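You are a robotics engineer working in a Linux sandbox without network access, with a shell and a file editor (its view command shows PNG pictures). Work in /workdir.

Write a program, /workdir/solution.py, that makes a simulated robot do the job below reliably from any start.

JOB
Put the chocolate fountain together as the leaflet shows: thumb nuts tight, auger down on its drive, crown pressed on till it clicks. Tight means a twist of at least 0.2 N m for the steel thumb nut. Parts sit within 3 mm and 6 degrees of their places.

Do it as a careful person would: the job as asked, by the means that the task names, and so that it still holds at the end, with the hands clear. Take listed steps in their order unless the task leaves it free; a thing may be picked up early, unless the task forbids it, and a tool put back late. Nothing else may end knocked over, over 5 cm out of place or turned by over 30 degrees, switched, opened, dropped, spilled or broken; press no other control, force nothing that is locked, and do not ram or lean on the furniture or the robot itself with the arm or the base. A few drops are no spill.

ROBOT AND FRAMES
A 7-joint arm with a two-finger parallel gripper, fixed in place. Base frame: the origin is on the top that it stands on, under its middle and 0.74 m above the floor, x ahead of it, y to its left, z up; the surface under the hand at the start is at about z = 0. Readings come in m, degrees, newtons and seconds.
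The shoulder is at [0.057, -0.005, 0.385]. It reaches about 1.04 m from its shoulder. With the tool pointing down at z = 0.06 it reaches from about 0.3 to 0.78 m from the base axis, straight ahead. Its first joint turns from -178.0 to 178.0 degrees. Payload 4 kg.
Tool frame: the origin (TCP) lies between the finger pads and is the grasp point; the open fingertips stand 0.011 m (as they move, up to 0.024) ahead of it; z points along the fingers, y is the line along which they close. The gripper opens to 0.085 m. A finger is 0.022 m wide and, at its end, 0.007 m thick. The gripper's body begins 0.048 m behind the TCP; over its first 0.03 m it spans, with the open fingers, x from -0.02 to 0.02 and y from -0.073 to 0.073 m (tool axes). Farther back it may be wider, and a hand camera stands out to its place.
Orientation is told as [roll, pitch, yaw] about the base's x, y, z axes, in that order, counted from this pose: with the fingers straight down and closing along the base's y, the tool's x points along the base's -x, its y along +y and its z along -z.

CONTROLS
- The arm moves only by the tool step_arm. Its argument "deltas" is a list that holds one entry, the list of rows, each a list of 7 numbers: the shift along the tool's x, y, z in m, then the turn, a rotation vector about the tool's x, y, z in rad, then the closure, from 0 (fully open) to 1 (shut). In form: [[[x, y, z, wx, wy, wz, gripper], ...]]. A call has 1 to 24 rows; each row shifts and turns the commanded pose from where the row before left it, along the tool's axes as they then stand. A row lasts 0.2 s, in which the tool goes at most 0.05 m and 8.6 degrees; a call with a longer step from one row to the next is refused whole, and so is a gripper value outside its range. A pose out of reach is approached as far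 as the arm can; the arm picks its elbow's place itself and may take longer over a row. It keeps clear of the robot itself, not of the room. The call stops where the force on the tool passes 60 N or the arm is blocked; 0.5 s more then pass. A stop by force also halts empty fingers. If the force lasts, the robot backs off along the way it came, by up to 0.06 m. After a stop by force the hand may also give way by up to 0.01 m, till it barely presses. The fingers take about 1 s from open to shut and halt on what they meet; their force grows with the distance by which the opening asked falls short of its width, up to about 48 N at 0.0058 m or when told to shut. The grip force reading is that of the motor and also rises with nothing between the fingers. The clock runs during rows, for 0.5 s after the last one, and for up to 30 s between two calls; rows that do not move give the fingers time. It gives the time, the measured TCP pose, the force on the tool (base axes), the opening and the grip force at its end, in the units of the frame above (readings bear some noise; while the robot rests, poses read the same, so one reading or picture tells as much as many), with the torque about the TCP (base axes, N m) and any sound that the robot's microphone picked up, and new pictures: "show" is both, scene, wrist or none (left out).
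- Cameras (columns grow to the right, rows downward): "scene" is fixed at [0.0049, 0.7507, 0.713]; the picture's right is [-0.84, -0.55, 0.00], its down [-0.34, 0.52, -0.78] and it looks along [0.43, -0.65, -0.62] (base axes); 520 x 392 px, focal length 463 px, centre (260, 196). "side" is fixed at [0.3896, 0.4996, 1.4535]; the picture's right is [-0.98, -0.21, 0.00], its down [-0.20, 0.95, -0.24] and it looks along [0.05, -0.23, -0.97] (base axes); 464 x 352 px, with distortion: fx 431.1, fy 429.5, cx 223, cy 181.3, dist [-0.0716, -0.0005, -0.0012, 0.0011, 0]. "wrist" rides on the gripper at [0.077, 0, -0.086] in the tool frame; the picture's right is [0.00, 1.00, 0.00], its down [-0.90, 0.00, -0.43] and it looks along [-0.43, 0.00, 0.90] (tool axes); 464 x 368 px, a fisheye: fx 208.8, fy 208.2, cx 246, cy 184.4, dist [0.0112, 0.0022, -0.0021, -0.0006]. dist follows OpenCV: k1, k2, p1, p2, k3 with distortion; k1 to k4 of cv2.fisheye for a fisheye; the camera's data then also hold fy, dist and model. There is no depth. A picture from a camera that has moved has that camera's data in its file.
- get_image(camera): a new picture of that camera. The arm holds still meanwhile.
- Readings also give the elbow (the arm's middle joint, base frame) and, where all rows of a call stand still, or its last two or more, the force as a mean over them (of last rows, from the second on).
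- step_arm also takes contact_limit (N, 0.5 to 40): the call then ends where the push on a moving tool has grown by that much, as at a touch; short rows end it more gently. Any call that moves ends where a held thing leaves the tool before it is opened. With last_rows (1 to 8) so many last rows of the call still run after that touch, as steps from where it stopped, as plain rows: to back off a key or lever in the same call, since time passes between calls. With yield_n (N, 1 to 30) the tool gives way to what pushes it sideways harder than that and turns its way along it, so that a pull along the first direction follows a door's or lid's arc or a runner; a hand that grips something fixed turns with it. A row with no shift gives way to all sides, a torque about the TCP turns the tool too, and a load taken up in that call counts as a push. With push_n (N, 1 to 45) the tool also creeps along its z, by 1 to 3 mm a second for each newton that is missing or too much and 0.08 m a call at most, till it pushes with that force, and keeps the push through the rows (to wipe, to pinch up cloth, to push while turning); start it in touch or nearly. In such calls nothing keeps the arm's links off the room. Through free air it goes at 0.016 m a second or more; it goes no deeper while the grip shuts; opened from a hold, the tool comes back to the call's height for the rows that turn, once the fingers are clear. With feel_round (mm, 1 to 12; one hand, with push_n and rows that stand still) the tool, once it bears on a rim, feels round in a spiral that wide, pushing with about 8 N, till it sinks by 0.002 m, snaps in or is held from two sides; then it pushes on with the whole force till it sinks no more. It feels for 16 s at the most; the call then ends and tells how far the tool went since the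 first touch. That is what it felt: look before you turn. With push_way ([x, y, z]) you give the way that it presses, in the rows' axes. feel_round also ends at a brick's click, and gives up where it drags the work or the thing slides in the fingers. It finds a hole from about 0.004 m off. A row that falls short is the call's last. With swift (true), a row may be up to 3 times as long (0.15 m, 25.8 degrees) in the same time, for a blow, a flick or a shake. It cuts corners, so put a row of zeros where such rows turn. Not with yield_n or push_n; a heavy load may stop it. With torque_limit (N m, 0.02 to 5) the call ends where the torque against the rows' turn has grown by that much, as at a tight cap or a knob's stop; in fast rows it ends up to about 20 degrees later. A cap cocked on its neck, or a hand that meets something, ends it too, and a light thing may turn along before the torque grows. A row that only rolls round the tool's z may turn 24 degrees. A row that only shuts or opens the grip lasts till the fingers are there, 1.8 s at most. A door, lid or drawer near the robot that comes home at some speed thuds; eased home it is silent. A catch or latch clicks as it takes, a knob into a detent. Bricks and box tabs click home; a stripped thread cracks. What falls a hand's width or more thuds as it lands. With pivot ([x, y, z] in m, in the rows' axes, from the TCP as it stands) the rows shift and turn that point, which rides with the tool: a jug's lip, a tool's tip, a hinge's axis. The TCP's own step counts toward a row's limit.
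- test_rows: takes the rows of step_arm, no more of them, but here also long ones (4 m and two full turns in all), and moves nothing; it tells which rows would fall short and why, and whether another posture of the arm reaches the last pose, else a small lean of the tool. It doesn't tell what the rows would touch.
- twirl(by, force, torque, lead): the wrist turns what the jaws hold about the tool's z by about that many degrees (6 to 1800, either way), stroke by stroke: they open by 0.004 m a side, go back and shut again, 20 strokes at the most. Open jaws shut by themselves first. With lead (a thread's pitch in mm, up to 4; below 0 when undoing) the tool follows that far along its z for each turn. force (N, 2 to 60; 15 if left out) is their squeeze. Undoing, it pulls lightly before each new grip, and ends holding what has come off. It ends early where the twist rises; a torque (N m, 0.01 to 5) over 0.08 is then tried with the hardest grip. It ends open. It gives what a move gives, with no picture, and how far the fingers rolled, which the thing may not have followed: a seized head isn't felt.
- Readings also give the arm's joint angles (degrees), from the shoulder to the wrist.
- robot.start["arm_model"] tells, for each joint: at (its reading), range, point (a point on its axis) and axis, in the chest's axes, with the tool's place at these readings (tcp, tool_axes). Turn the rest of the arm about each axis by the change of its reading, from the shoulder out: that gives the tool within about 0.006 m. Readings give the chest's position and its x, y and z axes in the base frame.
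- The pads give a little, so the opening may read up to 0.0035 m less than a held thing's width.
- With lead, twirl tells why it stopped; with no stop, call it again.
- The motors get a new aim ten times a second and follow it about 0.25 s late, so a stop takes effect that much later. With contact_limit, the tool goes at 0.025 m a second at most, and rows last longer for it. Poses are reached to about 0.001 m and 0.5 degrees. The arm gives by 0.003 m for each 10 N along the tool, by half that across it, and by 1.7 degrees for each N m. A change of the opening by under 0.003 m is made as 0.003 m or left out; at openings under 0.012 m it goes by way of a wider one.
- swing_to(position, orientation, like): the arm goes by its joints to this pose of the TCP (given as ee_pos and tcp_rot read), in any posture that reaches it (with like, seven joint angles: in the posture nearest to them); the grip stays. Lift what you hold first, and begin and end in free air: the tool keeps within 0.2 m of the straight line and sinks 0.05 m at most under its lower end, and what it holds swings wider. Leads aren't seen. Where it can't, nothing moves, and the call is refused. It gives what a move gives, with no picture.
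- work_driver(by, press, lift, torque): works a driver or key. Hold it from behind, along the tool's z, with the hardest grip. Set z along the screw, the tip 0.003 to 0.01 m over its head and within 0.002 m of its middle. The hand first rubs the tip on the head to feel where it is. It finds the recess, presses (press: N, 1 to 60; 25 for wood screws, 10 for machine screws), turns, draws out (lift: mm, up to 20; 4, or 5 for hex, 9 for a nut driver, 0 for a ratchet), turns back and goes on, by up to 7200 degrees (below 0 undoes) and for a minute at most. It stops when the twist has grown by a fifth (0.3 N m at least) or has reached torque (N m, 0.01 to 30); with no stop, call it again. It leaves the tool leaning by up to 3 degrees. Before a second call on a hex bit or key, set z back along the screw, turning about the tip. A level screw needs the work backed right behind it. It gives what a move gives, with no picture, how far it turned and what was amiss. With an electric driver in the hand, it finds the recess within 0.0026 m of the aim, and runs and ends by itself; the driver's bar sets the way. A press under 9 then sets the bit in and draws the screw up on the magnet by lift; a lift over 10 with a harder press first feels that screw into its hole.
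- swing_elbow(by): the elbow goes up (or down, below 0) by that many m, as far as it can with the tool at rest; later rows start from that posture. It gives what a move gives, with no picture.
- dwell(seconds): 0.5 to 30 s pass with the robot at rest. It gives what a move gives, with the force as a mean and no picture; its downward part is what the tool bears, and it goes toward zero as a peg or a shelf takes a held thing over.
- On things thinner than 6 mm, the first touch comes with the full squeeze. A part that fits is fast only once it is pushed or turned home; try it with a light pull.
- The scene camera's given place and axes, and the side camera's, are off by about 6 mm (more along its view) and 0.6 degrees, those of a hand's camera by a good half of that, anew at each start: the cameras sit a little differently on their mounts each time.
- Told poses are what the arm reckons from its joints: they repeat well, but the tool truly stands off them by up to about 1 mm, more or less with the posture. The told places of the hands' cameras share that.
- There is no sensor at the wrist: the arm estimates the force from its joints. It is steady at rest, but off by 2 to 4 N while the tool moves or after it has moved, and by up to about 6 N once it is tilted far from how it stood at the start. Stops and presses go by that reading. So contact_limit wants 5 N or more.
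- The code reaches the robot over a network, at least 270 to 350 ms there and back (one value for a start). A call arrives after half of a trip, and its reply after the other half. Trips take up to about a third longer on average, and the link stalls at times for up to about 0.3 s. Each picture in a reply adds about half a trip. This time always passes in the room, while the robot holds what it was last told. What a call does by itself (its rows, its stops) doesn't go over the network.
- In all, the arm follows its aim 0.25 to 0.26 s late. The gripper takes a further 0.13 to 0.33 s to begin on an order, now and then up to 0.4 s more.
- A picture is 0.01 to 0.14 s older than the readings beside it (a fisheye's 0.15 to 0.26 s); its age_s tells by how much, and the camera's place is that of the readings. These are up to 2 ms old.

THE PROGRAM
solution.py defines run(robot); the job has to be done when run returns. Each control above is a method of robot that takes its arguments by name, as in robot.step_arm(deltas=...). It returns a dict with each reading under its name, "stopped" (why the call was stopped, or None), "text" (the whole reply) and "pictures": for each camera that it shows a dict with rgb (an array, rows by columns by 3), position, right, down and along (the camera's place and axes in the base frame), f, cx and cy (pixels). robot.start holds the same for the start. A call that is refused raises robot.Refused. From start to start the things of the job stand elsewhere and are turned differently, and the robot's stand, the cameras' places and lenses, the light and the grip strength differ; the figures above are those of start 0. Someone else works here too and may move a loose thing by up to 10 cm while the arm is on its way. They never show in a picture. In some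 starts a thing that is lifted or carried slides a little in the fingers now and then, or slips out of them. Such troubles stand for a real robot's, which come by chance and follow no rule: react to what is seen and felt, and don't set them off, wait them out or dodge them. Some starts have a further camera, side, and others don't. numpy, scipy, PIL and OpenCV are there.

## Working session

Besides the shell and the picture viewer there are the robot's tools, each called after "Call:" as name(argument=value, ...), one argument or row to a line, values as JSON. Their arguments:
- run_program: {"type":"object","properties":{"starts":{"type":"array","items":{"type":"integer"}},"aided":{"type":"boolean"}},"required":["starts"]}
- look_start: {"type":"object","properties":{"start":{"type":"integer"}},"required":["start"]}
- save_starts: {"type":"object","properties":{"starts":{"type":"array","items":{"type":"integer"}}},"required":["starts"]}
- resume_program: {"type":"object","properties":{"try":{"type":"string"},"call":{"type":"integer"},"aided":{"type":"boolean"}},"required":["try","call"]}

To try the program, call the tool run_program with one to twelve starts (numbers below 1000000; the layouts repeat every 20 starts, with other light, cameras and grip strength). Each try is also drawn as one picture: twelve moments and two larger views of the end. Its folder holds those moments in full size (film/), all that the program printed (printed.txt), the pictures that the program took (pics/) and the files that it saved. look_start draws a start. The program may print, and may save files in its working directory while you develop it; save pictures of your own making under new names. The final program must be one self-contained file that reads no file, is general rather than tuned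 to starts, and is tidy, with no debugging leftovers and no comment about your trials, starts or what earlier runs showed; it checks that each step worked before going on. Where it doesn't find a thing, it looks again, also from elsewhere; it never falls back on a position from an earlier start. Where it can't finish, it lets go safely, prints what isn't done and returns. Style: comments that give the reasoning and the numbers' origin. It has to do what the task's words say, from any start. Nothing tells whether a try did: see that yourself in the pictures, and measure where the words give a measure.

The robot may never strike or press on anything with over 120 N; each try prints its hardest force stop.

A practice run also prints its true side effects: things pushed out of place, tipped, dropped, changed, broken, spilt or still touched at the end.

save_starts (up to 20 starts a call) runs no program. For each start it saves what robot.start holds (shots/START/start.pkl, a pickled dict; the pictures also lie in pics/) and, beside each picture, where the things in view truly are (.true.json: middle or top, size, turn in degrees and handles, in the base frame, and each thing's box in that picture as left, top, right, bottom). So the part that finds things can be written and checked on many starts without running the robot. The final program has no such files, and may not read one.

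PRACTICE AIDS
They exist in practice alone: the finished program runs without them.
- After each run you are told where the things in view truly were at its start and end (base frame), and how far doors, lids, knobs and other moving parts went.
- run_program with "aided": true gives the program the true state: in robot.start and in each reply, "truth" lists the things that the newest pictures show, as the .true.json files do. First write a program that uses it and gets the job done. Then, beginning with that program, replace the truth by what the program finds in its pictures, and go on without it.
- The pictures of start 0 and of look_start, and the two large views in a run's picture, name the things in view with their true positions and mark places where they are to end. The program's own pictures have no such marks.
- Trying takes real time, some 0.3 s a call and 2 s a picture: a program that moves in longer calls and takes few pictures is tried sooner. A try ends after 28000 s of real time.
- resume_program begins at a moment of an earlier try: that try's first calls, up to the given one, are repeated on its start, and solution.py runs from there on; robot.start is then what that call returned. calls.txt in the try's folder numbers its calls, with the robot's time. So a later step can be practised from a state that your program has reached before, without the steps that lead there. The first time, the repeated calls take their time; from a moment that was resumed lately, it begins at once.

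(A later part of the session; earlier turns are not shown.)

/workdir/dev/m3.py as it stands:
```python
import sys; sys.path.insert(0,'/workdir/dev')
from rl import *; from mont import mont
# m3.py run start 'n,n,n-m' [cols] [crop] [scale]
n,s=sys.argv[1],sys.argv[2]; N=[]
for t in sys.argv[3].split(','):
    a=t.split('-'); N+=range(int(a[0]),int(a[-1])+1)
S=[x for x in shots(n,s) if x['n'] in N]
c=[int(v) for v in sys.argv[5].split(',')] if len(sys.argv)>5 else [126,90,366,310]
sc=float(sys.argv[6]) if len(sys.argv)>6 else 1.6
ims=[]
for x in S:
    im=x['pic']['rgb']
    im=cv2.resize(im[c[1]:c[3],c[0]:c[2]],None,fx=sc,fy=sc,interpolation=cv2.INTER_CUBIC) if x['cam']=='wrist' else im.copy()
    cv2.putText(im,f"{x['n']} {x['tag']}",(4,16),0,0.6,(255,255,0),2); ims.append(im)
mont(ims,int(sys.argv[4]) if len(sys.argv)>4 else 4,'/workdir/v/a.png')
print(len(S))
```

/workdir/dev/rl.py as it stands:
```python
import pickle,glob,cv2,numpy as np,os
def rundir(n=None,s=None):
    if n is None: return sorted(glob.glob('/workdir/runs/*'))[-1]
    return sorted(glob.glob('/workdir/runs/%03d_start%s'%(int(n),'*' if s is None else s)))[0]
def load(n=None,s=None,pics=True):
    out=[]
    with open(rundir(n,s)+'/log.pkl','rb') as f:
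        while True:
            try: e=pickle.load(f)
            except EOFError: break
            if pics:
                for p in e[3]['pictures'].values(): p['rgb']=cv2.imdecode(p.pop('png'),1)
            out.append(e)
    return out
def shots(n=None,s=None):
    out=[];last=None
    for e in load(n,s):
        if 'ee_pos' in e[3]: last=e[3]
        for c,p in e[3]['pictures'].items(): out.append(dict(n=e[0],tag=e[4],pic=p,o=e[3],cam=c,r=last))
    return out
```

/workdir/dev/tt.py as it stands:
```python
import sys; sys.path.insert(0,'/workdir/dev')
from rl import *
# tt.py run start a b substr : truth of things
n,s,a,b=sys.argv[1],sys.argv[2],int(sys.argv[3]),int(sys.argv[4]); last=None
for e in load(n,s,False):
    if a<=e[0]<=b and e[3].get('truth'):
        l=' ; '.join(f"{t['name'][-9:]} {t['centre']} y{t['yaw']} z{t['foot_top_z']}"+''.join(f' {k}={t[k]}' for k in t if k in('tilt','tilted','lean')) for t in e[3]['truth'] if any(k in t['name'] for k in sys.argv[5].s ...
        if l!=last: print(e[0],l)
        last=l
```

Call:
run_program(
  starts=[40,42,43,44,45,46,47,48,50,51,52,53],
  aided=true,
)

```text
start 40: the program ran to its end; ended at 1167 s after 491 calls; force stops 0; side effects: none; picture: runs/020_start40/film.png
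truly, at the start (base frame, m): chocolate fountain base middle [0.485, -0.026, 0.047], turned 127.0 degrees; shaft seal middle [0.368, 0.204, 0.024], turned 108.0 degrees; fountain column middle [0.168, 0.185, 0.105], turned 108.0 degrees; fountain auger middle [0.129, 0.304, 0.104], turned 108.0 degrees; large fountain tier middle [0.731, -0.268, 0.025], turned 133.0 degrees; spacer sleeve middle [0.282, 0.178, 0.032], turned 108.0 degrees; middle fountain tier middle [0.727, -0.112, 0.025], turned 133.0 degrees; spacer sleeve middle [0.254, 0.261, 0.032], turned 108.0 degrees; small fountain tier middle [0.856, -0.172, 0.025], turned 133.0 degrees; fountain crown middle [0.226, 0.345, 0.034], turned 108.0 degrees; steel thumb nut middle [0.342, 0.28, 0.028], turned 108.0 degrees; steel thumb nut middle [0.317, 0.356, 0.028], turned 108.0 degrees; fountain parts board middle [0.244, 0.258, 0.01], turned 108.0 degrees
truly, at the end (base frame, m): chocolate fountain base middle [0.485, -0.026, 0.047], turned 127.0 degrees; fountain column middle [0.486, -0.026, 0.157], turned 127.0 degrees; fountain auger middle [0.485, -0.026, 0.168], turned 35.0 degrees; large fountain tier middle [0.486, -0.026, 0.121], turned 97.0 degrees; spacer sleeve middle [0.486, -0.025, 0.154], turned 109.0 degrees; middle fountain tier middle [0.486, -0.026, 0.164], turned 114.0 degrees; spacer sleeve middle [0.485, -0.026, 0.197], turned 80.0 degrees; small fountain tier middle [0.485, -0.026, 0.207], turned 89.0 degrees; fountain crown middle [0.226, 0.345, 0.034], turned 108.0 degrees; steel thumb nut middle [0.516, -0.067, 0.083], turned 37.0 degrees; steel thumb nut middle [0.454, 0.016, 0.083], turned -70.0 degrees
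large: the part slipped out of the fingers
small: it is not down in its place
Stopped: the small is not to be found.  Not fitted: small, crown

start 42: the program ran to its end; ended at 5 s after 3 calls; force stops 0; side effects: none; picture: runs/020_start42/film.png
truly, at the start (base frame, m): chocolate fountain base middle [0.379, 0.115, 0.047], turned 46.0 degrees; shaft seal middle [0.289, 0.346, 0.024], turned 131.0 degrees; fountain column middle [0.112, 0.253, 0.105], turned 131.0 degrees; fountain auger middle [0.03, 0.348, 0.104], turned 131.0 degrees; large fountain tier middle [0.658, -0.189, 0.025], turned 142.0 degrees; spacer sleeve middle [0.22, 0.289, 0.032], turned 131.0 degrees; middle fountain tier middle [0.628, -0.036, 0.025], turned 142.0 degrees; spacer sleeve middle [0.162, 0.356, 0.032], turned 131.0 degrees; small fountain tier middle [0.766, -0.074, 0.025], turned 142.0 degrees; fountain crown middle [0.105, 0.423, 0.034], turned 131.0 degrees; steel thumb nut middle [0.237, 0.407, 0.028], turned 131.0 degrees; steel thumb nut middle [0.185, 0.468, 0.028], turned 131.0 degrees; fountain parts board middle [0.155, 0.349, 0.01], turned 131.0 degrees
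truly, at the end (base frame, m): chocolate fountain base middle [0.379, 0.115, 0.047], turned 46.0 degrees; shaft seal middle [0.289, 0.346, 0.024], turned 131.0 degrees; fountain column middle [0.112, 0.253, 0.105], turned 131.0 degrees; fountain auger middle [0.03, 0.348, 0.104], turned 131.0 degrees; large fountain tier middle [0.658, -0.189, 0.025], turned 142.0 degrees; spacer sleeve middle [0.22, 0.289, 0.032], turned 131.0 degrees; middle fountain tier middle [0.628, -0.036, 0.025], turned 142.0 degrees; spacer sleeve middle [0.162, 0.356, 0.032], turned 131.0 degrees; small fountain tier middle [0.766, -0.074, 0.025], turned 142.0 degrees; fountain crown middle [0.105, 0.423, 0.034], turned 131.0 degrees; steel thumb nut middle [0.237, 0.407, 0.028], turned 131.0 degrees; steel thumb nut middle [0.185, 0.468, 0.028], turned 131.0 degrees
Stopped: found no free way for the arm.  Not fitted: seal, column, nut 1, nut 2, auger, large, sleeve 1, middle, sleeve 2, small, crown

start 43: the program ran to its end; ended at 1286 s after 532 calls; force stops 0; side effects: none; picture: runs/020_start43/film.png
truly, at the start (base frame, m): chocolate fountain base middle [0.483, 0.181, 0.047], turned 137.0 degrees; shaft seal middle [0.337, 0.374, 0.024], turned 133.0 degrees; fountain column middle [0.163, 0.274, 0.105], turned 133.0 degrees; fountain auger middle [0.078, 0.366, 0.104], turned 133.0 degrees; large fountain tier middle [0.653, -0.106, 0.025], turned 139.0 degrees; spacer sleeve middle [0.269, 0.314, 0.032], turned 133.0 degrees; middle fountain tier middle [0.632, 0.049, 0.025], turned 139.0 degrees; spacer sleeve middle [0.209, 0.379, 0.032], turned 133.0 degrees; small fountain tier middle [0.767, 0.003, 0.025], turned 139.0 degrees; fountain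 crown middle [0.149, 0.443, 0.034], turned 133.0 degrees; steel thumb nut middle [0.282, 0.433, 0.028], turned 133.0 degrees; steel thumb nut middle [0.228, 0.491, 0.028], turned 133.0 degrees; fountain tray middle [0.658, -0.021, 0.006], turned 139.0 degrees; fountain leaflet middle [0.449, -0.257, 0.133], turned 147.0 degrees
truly, at the end (base frame, m): chocolate fountain base middle [0.483, 0.181, 0.047], turned 136.0 degrees; shaft seal middle [0.484, 0.181, 0.064], turned 101.0 degrees; fountain column middle [0.484, 0.181, 0.157], turned 135.0 degrees; fountain auger middle [0.078, 0.366, 0.104], turned 133.0 degrees; large fountain tier middle [0.653, -0.106, 0.025], turned 139.0 degrees; spacer sleeve middle [0.269, 0.314, 0.032], turned 133.0 degrees; middle fountain tier middle [0.632, 0.049, 0.025], turned 139.0 degrees; spacer sleeve middle [0.209, 0.379, 0.032], turned 133.0 degrees; small fountain tier middle [0.767, 0.003, 0.025], turned 139.0 degrees; fountain crown middle [0.149, 0.443, 0.034], turned 133.0 degrees; steel thumb nut middle [0.52, 0.144, 0.083], turned 23.0 degrees; steel thumb nut middle [0.419, 0.174, 0.068], turned 2.0 degrees
nut 1: it does not get tight
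nut 2: it is not on its stud
Stopped: the nut is not to be found.  Not fitted: nut 2, auger, large, sleeve 1, middle, sleeve 2, small, crown

start 44: the program ran to its end; ended at 961 s after 363 calls; force stops 0; side effects: none; picture: runs/020_start44/film.png
truly, at the start (base frame, m): chocolate fountain base middle [0.544, 0.123, 0.047], turned 99.0 degrees; shaft seal middle [0.377, 0.353, 0.024], turned 146.0 degrees; fountain column middle [0.231, 0.216, 0.105], turned 146.0 degrees; fountain auger middle [0.127, 0.285, 0.104], turned 146.0 degrees; large fountain tier middle [0.745, -0.219, 0.025], turned 131.0 degrees; spacer sleeve middle [0.325, 0.279, 0.032], turned 146.0 degrees; middle fountain tier middle [0.743, -0.063, 0.025], turned 131.0 degrees; spacer sleeve middle [0.252, 0.328, 0.032], turned 146.0 degrees; small fountain tier middle [0.872, -0.125, 0.025], turned 131.0 degrees; fountain crown middle [0.179, 0.377, 0.034], turned 146.0 degrees; steel thumb nut middle [0.31, 0.397, 0.028], turned 146.0 degrees; steel thumb nut middle [0.244, 0.442, 0.028], turned 146.0 degrees; fountain parts board middle [0.246, 0.32, 0.01], turned 146.0 degrees
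truly, at the end (base frame, m): chocolate fountain base middle [0.544, 0.123, 0.047], turned 100.0 degrees; shaft seal middle [0.545, 0.123, 0.064], turned 97.0 degrees; fountain column middle [0.544, 0.124, 0.157], turned 99.0 degrees; fountain auger middle [0.127, 0.285, 0.104], turned 146.0 degrees; large fountain tier middle [0.745, -0.219, 0.025], turned 131.0 degrees; spacer sleeve middle [0.325, 0.279, 0.032], turned 146.0 degrees; middle fountain tier middle [0.743, -0.063, 0.025], turned 131.0 degrees; spacer sleeve middle [0.252, 0.328, 0.032], turned 146.0 degrees; small fountain tier middle [0.872, -0.125, 0.025], turned 131.0 degrees; fountain crown middle [0.179, 0.377, 0.034], turned 146.0 degrees; steel thumb nut middle [0.554, 0.072, 0.084], turned 123.0 degrees; steel thumb nut middle [0.244, 0.442, 0.028], turned 146.0 degrees; fountain leaflet middle [0.399, -0.215, 0.133], turned 123.0 degrees; fountain tray middle [0.761, -0.135, 0.006], turned 131.0 degrees; fountain parts board middle [0.246, 0.32, 0.01], turned 146.0 degrees
nut 1: the part slipped out of the fingers
nut 1: not where it was, looking again
nut 1: not where it was, looking again
nut 1: not where it was, looking again
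nut 1: could not get the jaws round it
nut 1: not where it was, looking again
nut 1: not where it was, looking again
nut 1: not where it was, looking again
nut 1: could not get the jaws round it
nut 1: not where it was, looking again
nut 1: it does not get tight
Stopped: it does not get tight.  Not fitted: nut 1, nut 2, auger, large, sleeve 1, middle, sleeve 2, small, crown

start 45: the program ran to its end; ended at 1493 s after 670 calls; force stops 0; side effects: none; picture: runs/020_start45/film.png
truly, at the start (base frame, m): chocolate fountain base middle [0.471, 0.09, 0.047], turned -121.0 degrees; shaft seal middle [0.393, 0.286, 0.024], turned 128.0 degrees; fountain column middle [0.212, 0.2, 0.105], turned 128.0 degrees; fountain auger middle [0.135, 0.298, 0.104], turned 128.0 degrees; large fountain tier middle [0.724, -0.191, 0.025], turned 130.0 degrees; spacer sleeve middle [0.321, 0.231, 0.032], turned 128.0 degrees; middle fountain tier middle [0.728, -0.035, 0.025], turned 130.0 degrees; spacer sleeve middle [0.267, 0.3, 0.032], turned 128.0 degrees; small fountain tier middle [0.854, -0.102, 0.025], turned 130.0 degrees; fountain crown middle [0.212, 0.369, 0.034], turned 128.0 degrees; steel thumb nut middle [0.344, 0.348, 0.028], turned 128.0 degrees; steel thumb nut middle [0.294, 0.411, 0.028], turned 128.0 degrees; fountain parts board middle [0.259, 0.294, 0.01], turned 128.0 degrees
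truly, at the end (base frame, m): chocolate fountain base middle [0.472, 0.089, 0.047], turned -121.0 degrees; fountain column middle [0.472, 0.089, 0.157], turned 59.0 degrees; fountain auger middle [0.471, 0.089, 0.168], turned 59.0 degrees; large fountain tier middle [0.472, 0.089, 0.121], turned -156.0 degrees; spacer sleeve middle [0.472, 0.089, 0.196], turned 24.0 degrees; middle fountain tier middle [0.472, 0.09, 0.164], turned 160.0 degrees; spacer sleeve middle [0.472, 0.089, 0.153], turned 54.0 degrees; small fountain tier middle [0.472, 0.089, 0.207], turned -170.0 degrees; fountain crown middle [0.472, 0.089, 0.246], turned 39.0 degrees; steel thumb nut middle [0.498, 0.133, 0.083], turned -154.0 degrees; steel thumb nut middle [0.445, 0.044, 0.083], turned 11.0 degrees
large: it is not to be seen in its place
The fountain is put together.

start 46: the program ran to its end; ended at 1133 s after 481 calls; force stops 0; side effects: none; picture: runs/020_start46/film.png
truly, at the start (base frame, m): chocolate fountain base middle [0.458, 0.157, 0.047], turned 33.0 degrees; shaft seal middle [0.343, 0.316, 0.024], turned 131.0 degrees; fountain column middle [0.165, 0.224, 0.105], turned 131.0 degrees; fountain auger middle [0.084, 0.319, 0.104], turned 131.0 degrees; large fountain tier middle [0.685, -0.141, 0.025], turned 139.0 degrees; spacer sleeve middle [0.273, 0.259, 0.032], turned 131.0 degrees; middle fountain tier middle [0.663, 0.014, 0.025], turned 139.0 degrees; spacer sleeve middle [0.216, 0.326, 0.032], turned 131.0 degrees; small fountain tier middle [0.799, -0.032, 0.025], turned 139.0 degrees; fountain crown middle [0.158, 0.393, 0.034], turned 131.0 degrees; steel thumb nut middle [0.291, 0.377, 0.028], turned 131.0 degrees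; steel thumb nut middle [0.239, 0.438, 0.028], turned 131.0 degrees; fountain tray middle [0.69, -0.056, 0.006], turned 139.0 degrees
truly, at the end (base frame, m): chocolate fountain base middle [0.458, 0.158, 0.047], turned 33.0 degrees; shaft seal middle [0.458, 0.158, 0.064], turned 101.0 degrees; fountain column middle [0.458, 0.158, 0.157], turned 34.0 degrees; fountain auger middle [0.458, 0.157, 0.168], turned 33.0 degrees; large fountain tier middle [0.458, 0.159, 0.121], turned 150.0 degrees; spacer sleeve middle [0.459, 0.159, 0.154], turned 133.0 degrees; middle fountain tier middle [0.459, 0.158, 0.164], turned 154.0 degrees; spacer sleeve middle [0.459, 0.158, 0.197], turned 130.0 degrees; small fountain tier middle [0.459, 0.158, 0.207], turned 121.0 degrees; fountain crown middle [0.158, 0.393, 0.034], turned 131.0 degrees; steel thumb nut middle [0.501, 0.186, 0.083], turned -143.0 degrees; steel thumb nut middle [0.414, 0.129, 0.083], turned 6.0 degrees
small: it is not down in its place
Stopped: the small is not to be found.  Not fitted: small, crown

start 47: the program ran to its end; ended at 1954 s after 797 calls; force stops 0; side effects: none; picture: runs/020_start47/film.png
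truly, at the start (base frame, m): chocolate fountain base middle [0.572, 0.135, 0.047], turned -39.0 degrees; shaft seal middle [0.42, 0.313, 0.024], turned 135.0 degrees; fountain column middle [0.249, 0.208, 0.105], turned 135.0 degrees; fountain auger middle [0.162, 0.297, 0.104], turned 135.0 degrees; large fountain tier middle [0.689, -0.205, 0.025], turned 134.0 degrees; spacer sleeve middle [0.354, 0.251, 0.032], turned 135.0 degrees; middle fountain tier middle [0.679, -0.049, 0.025], turned 134.0 degrees; spacer sleeve middle [0.293, 0.314, 0.032], turned 135.0 degrees; small fountain tier middle [0.811, -0.105, 0.025], turned 134.0 degrees; fountain crown middle [0.231, 0.377, 0.034], turned 135.0 degrees; steel thumb nut middle [0.364, 0.37, 0.028], turned 135.0 degrees; steel thumb nut middle [0.308, 0.427, 0.028], turned 135.0 degrees; fountain leaflet middle [0.372, -0.271, 0.133], turned 143.0 degrees
truly, at the end (base frame, m): chocolate fountain base middle [0.571, 0.134, 0.047], turned -39.0 degrees; shaft seal middle [0.571, 0.134, 0.064], turned 119.0 degrees; fountain column middle [0.57, 0.134, 0.157], turned 140.0 degrees; fountain auger middle [0.571, 0.134, 0.168], turned 55.0 degrees; large fountain tier middle [0.57, 0.134, 0.121], turned 168.0 degrees; spacer sleeve middle [0.571, 0.134, 0.154], turned 131.0 degrees; middle fountain tier middle [0.571, 0.134, 0.164], turned -173.0 degrees; spacer sleeve middle [0.571, 0.134, 0.197], turned 75.0 degrees; small fountain tier middle [0.571, 0.134, 0.207], turned 179.0 degrees; fountain crown middle [0.231, 0.377, 0.034], turned 135.0 degrees; steel thumb nut middle [0.53, 0.167, 0.083], turned -60.0 degrees; steel thumb nut middle [0.611, 0.101, 0.083], turned 57.0 degrees
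nut 2: it does not get tight
small: it is not down in its place
Stopped: the small is not to be found.  Not fitted: small, crown

start 48: the program ran to its end; ended at 1397 s after 596 calls; force stops 0; side effects: none; picture: runs/020_start48/film.png
truly, at the start (base frame, m): chocolate fountain base middle [0.462, 0.135, 0.047], turned 113.0 degrees; shaft seal middle [0.342, 0.325, 0.024], turned 127.0 degrees; fountain column middle [0.158, 0.244, 0.105], turned 127.0 degrees; fountain auger middle [0.084, 0.344, 0.104], turned 127.0 degrees; large fountain tier middle [0.642, -0.215, 0.025], turned 128.0 degrees; spacer sleeve middle [0.268, 0.273, 0.032], turned 127.0 degrees; middle fountain tier middle [0.649, -0.059, 0.025], turned 128.0 degrees; spacer sleeve middle [0.216, 0.343, 0.032], turned 127.0 degrees; small fountain tier middle [0.774, -0.129, 0.025], turned 128.0 degrees; fountain crown middle [0.163, 0.414, 0.034], turned 127.0 degrees; steel thumb nut middle [0.294, 0.389, 0.028], turned 127.0 degrees; steel thumb nut middle [0.246, 0.453, 0.028], turned 127.0 degrees; fountain parts board middle [0.208, 0.337, 0.01], turned 127.0 degrees
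truly, at the end (base frame, m): chocolate fountain base middle [0.461, 0.134, 0.047], turned 113.0 degrees; shaft seal middle [0.461, 0.134, 0.064], turned 82.0 degrees; fountain column middle [0.461, 0.134, 0.157], turned 112.0 degrees; fountain auger middle [0.461, 0.134, 0.168], turned 29.0 degrees; large fountain tier middle [0.461, 0.133, 0.121], turned 149.0 degrees; spacer sleeve middle [0.461, 0.134, 0.153], turned 112.0 degrees; middle fountain tier middle [0.461, 0.134, 0.164], turned 146.0 degrees; spacer sleeve middle [0.46, 0.134, 0.196], turned 111.0 degrees; small fountain tier middle [0.461, 0.134, 0.207], turned 134.0 degrees; fountain crown middle [0.163, 0.414, 0.034], turned 127.0 degrees; steel thumb nut middle [0.481, 0.086, 0.083], turned 19.0 degrees; steel thumb nut middle [0.441, 0.182, 0.083], turned -66.0 degrees
small: it is not down in its place
small: it is not down in its place
Stopped: the small is not to be found.  Not fitted: small, crown

start 50: the program ran to its end; ended at 814 s after 331 calls; force stops 0; side effects: none; picture: runs/020_start50/film.png
truly, at the start (base frame, m): chocolate fountain base middle [0.418, -0.123, 0.047], turned -3.0 degrees; shaft seal middle [0.423, 0.112, 0.024], turned 88.0 degrees; fountain column middle [0.229, 0.162, 0.105], turned 88.0 degrees; fountain auger middle [0.233, 0.287, 0.104], turned 88.0 degrees; large fountain tier middle [0.351, -0.449, 0.025], turned 92.0 degrees; spacer sleeve middle [0.333, 0.116, 0.032], turned 88.0 degrees; middle fountain tier middle [0.449, -0.327, 0.025], turned 92.0 degrees; spacer sleeve middle [0.336, 0.204, 0.032], turned 88.0 degrees; small fountain tier middle [0.508, -0.457, 0.025], turned 92.0 degrees; fountain crown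 middle [0.338, 0.292, 0.034], turned 88.0 degrees; steel thumb nut middle [0.425, 0.192, 0.028], turned 88.0 degrees; steel thumb nut middle [0.428, 0.272, 0.028], turned 88.0 degrees; fountain parts board middle [0.326, 0.205, 0.01], turned 88.0 degrees
truly, at the end (base frame, m): chocolate fountain base middle [0.419, -0.123, 0.047], turned -2.0 degrees; shaft seal middle [0.419, -0.123, 0.064], turned 44.0 degrees; fountain column middle [0.419, -0.123, 0.157], turned -3.0 degrees; fountain auger middle [0.233, 0.287, 0.104], turned 88.0 degrees; large fountain tier middle [0.351, -0.449, 0.025], turned 92.0 degrees; spacer sleeve middle [0.333, 0.116, 0.032], turned 88.0 degrees; middle fountain tier middle [0.449, -0.327, 0.025], turned 92.0 degrees; spacer sleeve middle [0.336, 0.204, 0.032], turned 88.0 degrees; small fountain tier middle [0.508, -0.457, 0.025], turned 92.0 degrees; fountain crown middle [0.338, 0.292, 0.034], turned 88.0 degrees; steel thumb nut middle [0.391, 0.16, 0.028], turned -160.0 degrees; steel thumb nut middle [0.471, -0.125, 0.083], turned 177.0 degrees; fountain parts board middle [0.326, 0.205, 0.01], turned 88.0 degrees
nut 2: the part slipped out of the fingers
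nut 2: not where it was, looking again
nut 2: not where it was, looking again
nut 2: not where it was, looking again
nut 2: could not get the jaws round it
nut 2: not where it was, looking again
nut 2: not where it was, looking again
nut 2: not where it was, looking again
nut 2: could not get the jaws round it
nut 2: not where it was, looking again
nut 2: not where it was, looking again
nut 2: not where it was, looking again
nut 2: could not get the jaws round it
Stopped: could not get the jaws round it.  Not fitted: nut 2, auger, large, sleeve 1, middle, sleeve 2, small, crown

start 51: the program ran to its end; ended at 1211 s after 517 calls; force stops 0; side effects: none; picture: runs/020_start51/film.png
truly, at the start (base frame, m): chocolate fountain base middle [0.43, 0.344, 0.047], turned 9.0 degrees; shaft seal middle [0.23, 0.434, 0.024], turned 177.0 degrees; fountain column middle [0.174, 0.241, 0.105], turned 177.0 degrees; fountain auger middle [0.05, 0.248, 0.104], turned 177.0 degrees; large fountain tier middle [0.784, 0.307, 0.025], turned -178.0 degrees; spacer sleeve middle [0.223, 0.344, 0.032], turned 177.0 degrees; middle fountain tier middle [0.662, 0.404, 0.025], turned -178.0 degrees; spacer sleeve middle [0.135, 0.349, 0.032], turned 177.0 degrees; small fountain tier middle [0.792, 0.464, 0.025], turned -178.0 degrees; fountain crown middle [0.047, 0.353, 0.034], turned 177.0 degrees; steel thumb nut middle [0.15, 0.438, 0.028], turned 177.0 degrees; steel thumb nut middle [0.07, 0.442, 0.028], turned 177.0 degrees; fountain leaflet middle [0.641, -0.009, 0.133], turned 167.0 degrees; fountain tray middle [0.729, 0.372, 0.006], turned -178.0 degrees
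truly, at the end (base frame, m): chocolate fountain base middle [0.43, 0.344, 0.047], turned 10.0 degrees; shaft seal middle [0.43, 0.345, 0.064], turned 143.0 degrees; fountain column middle [0.43, 0.344, 0.157], turned -170.0 degrees; fountain auger middle [0.43, 0.344, 0.168], turned 99.0 degrees; large fountain tier middle [0.43, 0.344, 0.121], turned -135.0 degrees; spacer sleeve middle [0.431, 0.345, 0.153], turned 133.0 degrees; middle fountain tier middle [0.431, 0.345, 0.164], turned -163.0 degrees; spacer sleeve middle [0.43, 0.344, 0.196], turned 118.0 degrees; small fountain tier middle [0.43, 0.345, 0.207], turned -118.0 degrees; fountain crown middle [0.047, 0.353, 0.034], turned 177.0 degrees; steel thumb nut middle [0.481, 0.353, 0.083], turned 137.0 degrees; steel thumb nut middle [0.379, 0.335, 0.083], turned 39.0 degrees
nut 2: not where it was, looking again
small: it is not down in its place
Stopped: the small is not to be found.  Not fitted: small, crown

start 52: the program ran to its end; ended at 1297 s after 533 calls; force stops 0; side effects: none; picture: runs/020_start52/film.png
truly, at the start (base frame, m): chocolate fountain base middle [0.425, 0.347, 0.047], turned 113.0 degrees; shaft seal middle [0.2, 0.471, 0.024], turned -179.0 degrees; fountain column middle [0.159, 0.275, 0.105], turned -179.0 degrees; fountain auger middle [0.034, 0.273, 0.104], turned -179.0 degrees; large fountain tier middle [0.78, 0.304, 0.025], turned 176.0 degrees; spacer sleeve middle [0.2, 0.381, 0.032], turned -179.0 degrees; middle fountain tier middle [0.67, 0.414, 0.025], turned 176.0 degrees; spacer sleeve middle [0.112, 0.379, 0.032], turned -179.0 degrees; small fountain tier middle [0.805, 0.459, 0.025], turned 176.0 degrees; fountain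 crown middle [0.024, 0.378, 0.034], turned -179.0 degrees; steel thumb nut middle [0.12, 0.47, 0.028], turned -179.0 degrees; steel thumb nut middle [0.04, 0.468, 0.028], turned -179.0 degrees; fountain parts board middle [0.112, 0.369, 0.01], turned -179.0 degrees
truly, at the end (base frame, m): chocolate fountain base middle [0.425, 0.347, 0.047], turned 114.0 degrees; fountain column middle [0.426, 0.347, 0.157], turned 113.0 degrees; fountain auger middle [0.425, 0.346, 0.168], turned 23.0 degrees; large fountain tier middle [0.425, 0.346, 0.121], turned -139.0 degrees; spacer sleeve middle [0.425, 0.347, 0.153], turned 136.0 degrees; middle fountain tier middle [0.425, 0.347, 0.164], turned -169.0 degrees; spacer sleeve middle [0.425, 0.346, 0.197], turned 122.0 degrees; small fountain tier middle [0.425, 0.346, 0.207], turned 146.0 degrees; fountain crown middle [0.024, 0.378, 0.034], turned -179.0 degrees; steel thumb nut middle [0.404, 0.394, 0.083], turned -24.0 degrees; steel thumb nut middle [0.446, 0.299, 0.083], turned -143.0 degrees
nut 1: not where it was, looking again
small: it is not down in its place
Stopped: the small is not to be found.  Not fitted: small, crown

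start 53: the program ran to its end; ended at 600 s after 250 calls; force stops 1, the hardest at 60 N; side effects: none; picture: runs/020_start53/film.png
truly, at the start (base frame, m): chocolate fountain base middle [0.405, 0.106, 0.047], turned 143.0 degrees; shaft seal middle [0.301, 0.359, 0.024], turned 149.0 degrees; fountain column middle [0.163, 0.214, 0.105], turned 149.0 degrees; fountain auger middle [0.056, 0.277, 0.104], turned 149.0 degrees; large fountain tier middle [0.689, -0.223, 0.025], turned 140.0 degrees; spacer sleeve middle [0.254, 0.282, 0.032], turned 149.0 degrees; middle fountain tier middle [0.663, -0.069, 0.025], turned 140.0 degrees; spacer sleeve middle [0.178, 0.327, 0.032], turned 149.0 degrees; small fountain tier middle [0.8, -0.11, 0.025], turned 140.0 degrees; fountain crown middle [0.102, 0.372, 0.034], turned 149.0 degrees; steel thumb nut middle [0.232, 0.4, 0.028], turned 149.0 degrees; steel thumb nut middle [0.164, 0.44, 0.028], turned 149.0 degrees; fountain leaflet middle [0.388, -0.245, 0.133], turned 138.0 degrees; fountain tray middle [0.692, -0.138, 0.006], turned 140.0 degrees
truly, at the end (base frame, m): chocolate fountain base middle [0.405, 0.106, 0.047], turned 143.0 degrees; shaft seal middle [0.405, 0.107, 0.064], turned 105.0 degrees; fountain column middle [0.405, 0.106, 0.157], turned 143.0 degrees; fountain auger middle [0.056, 0.277, 0.104], turned 149.0 degrees; large fountain tier middle [0.689, -0.223, 0.025], turned 140.0 degrees; spacer sleeve middle [0.254, 0.282, 0.032], turned 149.0 degrees; middle fountain tier middle [0.663, -0.069, 0.025], turned 140.0 degrees; spacer sleeve middle [0.178, 0.327, 0.032], turned 149.0 degrees; small fountain tier middle [0.8, -0.11, 0.025], turned 140.0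 degrees; fountain crown middle [0.102, 0.372, 0.034], turned 149.0 degrees; steel thumb nut middle [0.346, 0.155, 0.07], turned 117.0 degrees; steel thumb nut middle [0.446, 0.075, 0.083], turned 73.0 degrees; fountain leaflet middle [0.388, -0.245, 0.133], turned 138.0 degrees; fountain tray middle [0.692, -0.138, 0.006], turned 140.0 degrees
nut 2: it is not on its stud
Stopped: found no free way for the arm.  Not fitted: nut 2, auger, large, sleeve 1, middle, sleeve 2, small, crown
```

```bash
cd /workdir
cd runs; for s in 43 47; do echo "### $s"; grep -A200 '== nut 1' 020_start$s/dbg.txt | grep -B200 -m1 -E '== auger|zzz' | grep -E 'twist|stop|TROUBLE|==' | awk '{$1="";printf "%s;",$0}' | cut -c1-1500; echo; done; grep -h twist 020_start*/dbg.txt | awk '{print $3}' | sort -n | awk '{printf "%s ",$1}' | cut -c1-1200
```

```text
### 43

### 47
 == nut 1 262.0; enter nut 1 [0.0 0.0] stop 86.6 [-1.0 -2.8 1.3]; enter nut 1 [1.7 1.0] stop 86.8 [-0.6 -1.0 1.7]; enter nut 1 [-1.7 -1.0] stop 81.9 [-1.3 -0.3 2.9]; down nut 1 stop 6.4 [-1.3 -0.6 3.5]; stop 24 15; twist 0.36 0.0252; twist 0.38 0.0258; == nut 2 560.6; enter nut 2 [0.0 0.0] stop 83.7 [0.0 2.0 3.9]; down nut 2 stop 8.2 [-0.5 0.2 0.8]; stop 24 21; twist 0.23 0.0255; stop 26 23; twist 0.25 0.0258; stop 27 80; stop 28 28; twist 0.32 0.0265; twist 0.13 0.0269; stop 36 47; twist 0.16 0.0269; stop 38 80; stop 41 31; twist 0.17 0.0258; TROUBLE it does not get tight; stop 0 34; twist 0.14 0.0258; stop 3 2; twist 0.37 0.0269; twist 0.13 0.0269; stop 7 1; twist 0.19 0.0269; stop 8 1; twist 0.37 0.0269; twist -0.02 0.0269; stop 9 2; twist 0.12 0.0269; stop 14 41; twist 0.22 0.0258; stop 15 0; twist 0.25 0.0265; stop 17 1; twist 0.24 0.0265; stop 22 -0; twist 0.13 0.0265; stop 25 0; twist 0.51 0.0258; twist 0.19 0.0269; stop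 26 1; twist 0.32 0.0258; twist 0.20 0.0269; stop 27 0; twist 0.31 0.0258; twist 0.26 0.0269; stop 29 1; twist 0.44 0.0258; twist 0.43 0.0265; == auger 1499.2;

-0.13 -0.05 -0.05 -0.04 -0.02 -0.02 -0.01 0.00 0.01 0.02 0.04 0.04 0.05 0.08 0.08 0.09 0.09 0.10 0.12 0.12 0.13 0.13 0.13 0.13 0.14 0.14 0.14 0.14 0.14 0.15 0.15 0.15 0.16 0.16 0.16 0.16 0.16 0.16 0.16 0.16 0.16 0.17 0.17 0.17 0.17 0.17 0.17 0.18 0.18 0.18 0.18 0.19 0.19 0.19 0.19 0.19 0.20 0.20 0.20 0.20 0.21 0.21 0.21 0.22 0.22 0.22 0.22 0.22 0.22 0.22 0.22 0.23 0.23 0.23 0.23 0.23 0.24 0.24 0.24 0.24 0.25 0.25 0.25 0.25 0.25 0.26 0.26 0.27 0.27 0.27 0.27 0.28 0.29 0.29 0.29 0.30 0.30 0.30 0.30 0.31 0.31 0.31 0.31 0.31 0.31 0.32 0.32 0.32 0.32 0.32 0.33 0.33 0.33 0.33 0.34 0.34 0.34 0.34 0.35 0.35 0.36 0.36 0.36 0.36 0.37 0.37 0.37 0.38 0.38 0.38 0.38 0.38 0.38 0.39 0.39 0.39 0.40 0.40 0.41 0.41 0.41 0.42 0.43 0.43 0.43 0.44 0.44 0.45 0.48 0.49 0.50 0.50 0.51 0.57 
```

```bash
cd /workdir && grep -A14 '== nut 2' runs/020_start43/dbg.txt; grep -A12 '== nut 2' runs/020_start53/dbg.txt
```

```text
461 == nut 2 1107.1
478 hold nut 2 [0.9 -1.0 -4.9] 1.4 tilt 4.6 s 0.48/0.61
478 base [-4.6 1.9] 0.49
480 hold nut 2 [-0.4 0.0 -0.2] 0.4 tilt 0.0 s 0.63/0.61
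482 enter nut 2 [0.0 0.0] stop 85.0 [-1.6 -0.9 0.9]
483 down nut 2 stop 9.5 [-1.6 -0.5 1.3]
494 nut [0.5 -1.4 -0.3] z 84.7 0.16 [-0.8 -0.6 -0.2]
494 TROUBLE it is not on its stud
503 base moved [0.0 -0.7] turn -0.8 0.29
509 base moved [0.3 -0.0] turn -0.1 0.30
518 seen nut 2 [-0.1 2.4 -1.5] 0.08
204 == nut 2 488.7
219 hold nut 2 [0.3 2.7 -1.2] 2.7 tilt 10.1 s 0.30/0.45
219 base [0.2 -0.3] 0.43
221 hold nut 2 [0.4 -2.1 -12.3] 2.1 tilt 5.2 s 0.40/0.45
223 enter nut 2 [0.0 0.0] stop 82.5 [0.7 -0.3 -1.9]
224 down nut 2 stop -2.5 [2.7 -1.6 1.1]
234 nut [0.6 0.1 0.0] z 73.0 0.13 [3.1 1.3 2.2]
234 TROUBLE it is not on its stud
242 base moved [0.2 0.5] turn 0.1 0.42
248 base moved [0.2 -0.0] turn 0.0 0.42
```

```bash
cd /workdir && f(){ python3 dev/tt.py 20 $1 $2 $3 $4 | sed 's/thumb nut//g;s/tain base//;s/, /,/g' | cut -c1-190; }; f 43 468 495 nut,base | tail -12; echo; f 53 210 234 nut | tail -14; python3 dev/m3.py 20 43 474-480 4 166,150,326,310 2; cp v/a.png v/b.png; python3 dev/m3.py 20 53 213-221 4 166,150,326,310 2; python3 -c "
import cv2,numpy as np
a,b=cv2.imread('/workdir/v/b.png'),cv2.imread('/workdir/v/a.png'); cv2.imwrite('/workdir/v/a.png',np.vstack([a[:,:1280],b[:,:1280]]))"
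```

```text
472  [0.483,0.181,0.047] y136.0 z[0.0,0.093] tilt=0 ;  [0.52,0.144,0.083] y23.0 z[0.076,0.091] tilt=0 ;  [0.227,0.49,0.087] y128.0 z[0.08,0.095] tilt=1
473  [0.483,0.181,0.047] y136.0 z[0.0,0.093] tilt=0 ;  [0.52,0.144,0.083] y23.0 z[0.076,0.091] tilt=0 ;  [0.347,0.572,0.197] y93.0 z[0.184,0.21] tilt=21
474  [0.483,0.181,0.047] y136.0 z[0.0,0.093] tilt=0 ;  [0.52,0.144,0.083] y23.0 z[0.076,0.091] tilt=0 ;  [0.49,0.507,0.283] y54.0 z[0.27,0.296] tilt=28
475  [0.483,0.181,0.047] y136.0 z[0.0,0.093] tilt=0 ;  [0.52,0.144,0.083] y23.0 z[0.076,0.091] tilt=0 ;  [0.536,0.353,0.308] y20.0 z[0.295,0.32] tilt=21
476  [0.483,0.181,0.047] y136.0 z[0.0,0.093] tilt=0 ;  [0.52,0.144,0.083] y23.0 z[0.076,0.091] tilt=0 ;  [0.444,0.214,0.29] y-3.0 z[0.282,0.299] tilt=2
477  [0.483,0.181,0.047] y136.0 z[0.0,0.093] tilt=0 ;  [0.52,0.144,0.083] y23.0 z[0.076,0.091] tilt=0 ;  [0.445,0.213,0.141] y-4.0 z[0.133,0.15] tilt=3
478  [0.483,0.181,0.047] y136.0 z[0.0,0.093] tilt=0 ;  [0.52,0.144,0.083] y23.0 z[0.076,0.091] tilt=0 ;  [0.445,0.214,0.141] y-4.0 z[0.132,0.149] tilt=3
479  [0.483,0.181,0.047] y136.0 z[0.0,0.093] tilt=0 ;  [0.52,0.144,0.083] y23.0 z[0.076,0.091] tilt=0 ;  [0.44,0.214,0.112] y-4.0 z[0.104,0.12] tilt=2
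480  [0.483,0.181,0.047] y136.0 z[0.0,0.093] tilt=0 ;  [0.52,0.144,0.083] y23.0 z[0.076,0.091] tilt=0 ;  [0.439,0.214,0.111] y-4.0 z[0.103,0.12] tilt=2
481  [0.483,0.181,0.047] y136.0 z[0.0,0.093] tilt=0 ;  [0.52,0.144,0.083] y23.0 z[0.076,0.091] tilt=0 ;  [0.44,0.214,0.109] y-4.0 z[0.101,0.118] tilt=2
482  [0.483,0.181,0.047] y136.0 z[0.0,0.093] tilt=0 ;  [0.52,0.144,0.083] y23.0 z[0.076,0.091] tilt=0 ;  [0.44,0.214,0.096] y-4.0 z[0.088,0.104] tilt=2
484  [0.483,0.181,0.047] y136.0 z[0.0,0.093] tilt=0 ;  [0.52,0.144,0.083] y23.0 z[0.076,0.091] tilt=0 ;  [0.419,0.174,0.068] y2.0 z[0.06,0.075] tilt=180

210  [0.232,0.4,0.028] y149.0 z[0.02,0.035] tilt=0 ;  [0.446,0.075,0.083] y73.0 z[0.076,0.091] tilt=0
213  [0.232,0.401,0.028] y157.0 z[0.02,0.036] tilt=1 ;  [0.446,0.075,0.083] y73.0 z[0.076,0.091] tilt=0
215  [0.231,0.401,0.088] y157.0 z[0.08,0.096] tilt=1 ;  [0.446,0.075,0.083] y73.0 z[0.076,0.091] tilt=0
216  [0.16,0.178,0.157] y-103.0 z[0.145,0.17] tilt=19 ;  [0.446,0.075,0.083] y73.0 z[0.076,0.091] tilt=0
217  [0.363,0.137,0.293] y-7.0 z[0.285,0.301] tilt=1 ;  [0.446,0.075,0.083] y73.0 z[0.076,0.091] tilt=0
218  [0.363,0.138,0.143] y-7.0 z[0.135,0.151] tilt=1 ;  [0.446,0.075,0.083] y73.0 z[0.076,0.091] tilt=0
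220  [0.362,0.137,0.11] y-7.0 z[0.1,0.121] tilt=10 ;  [0.446,0.075,0.083] y73.0 z[0.076,0.091] tilt=0
222  [0.359,0.14,0.12] y-7.0 z[0.108,0.132] tilt=15 ;  [0.446,0.075,0.083] y73.0 z[0.076,0.091] tilt=0
223  [0.359,0.139,0.103] y-7.0 z[0.091,0.115] tilt=15 ;  [0.446,0.075,0.083] y73.0 z[0.076,0.091] tilt=0
224  [0.359,0.14,0.094] y-7.0 z[0.082,0.106] tilt=15 ;  [0.446,0.075,0.083] y73.0 z[0.076,0.091] tilt=0
225  [0.347,0.154,0.07] y118.0 z[0.059,0.081] tilt=167 ;  [0.446,0.075,0.083] y73.0 z[0.076,0.091] tilt=0
233  [0.347,0.154,0.07] y117.0 z[0.059,0.081] tilt=167 ;  [0.446,0.075,0.083] y73.0 z[0.076,0.091] tilt=0
2
3
```

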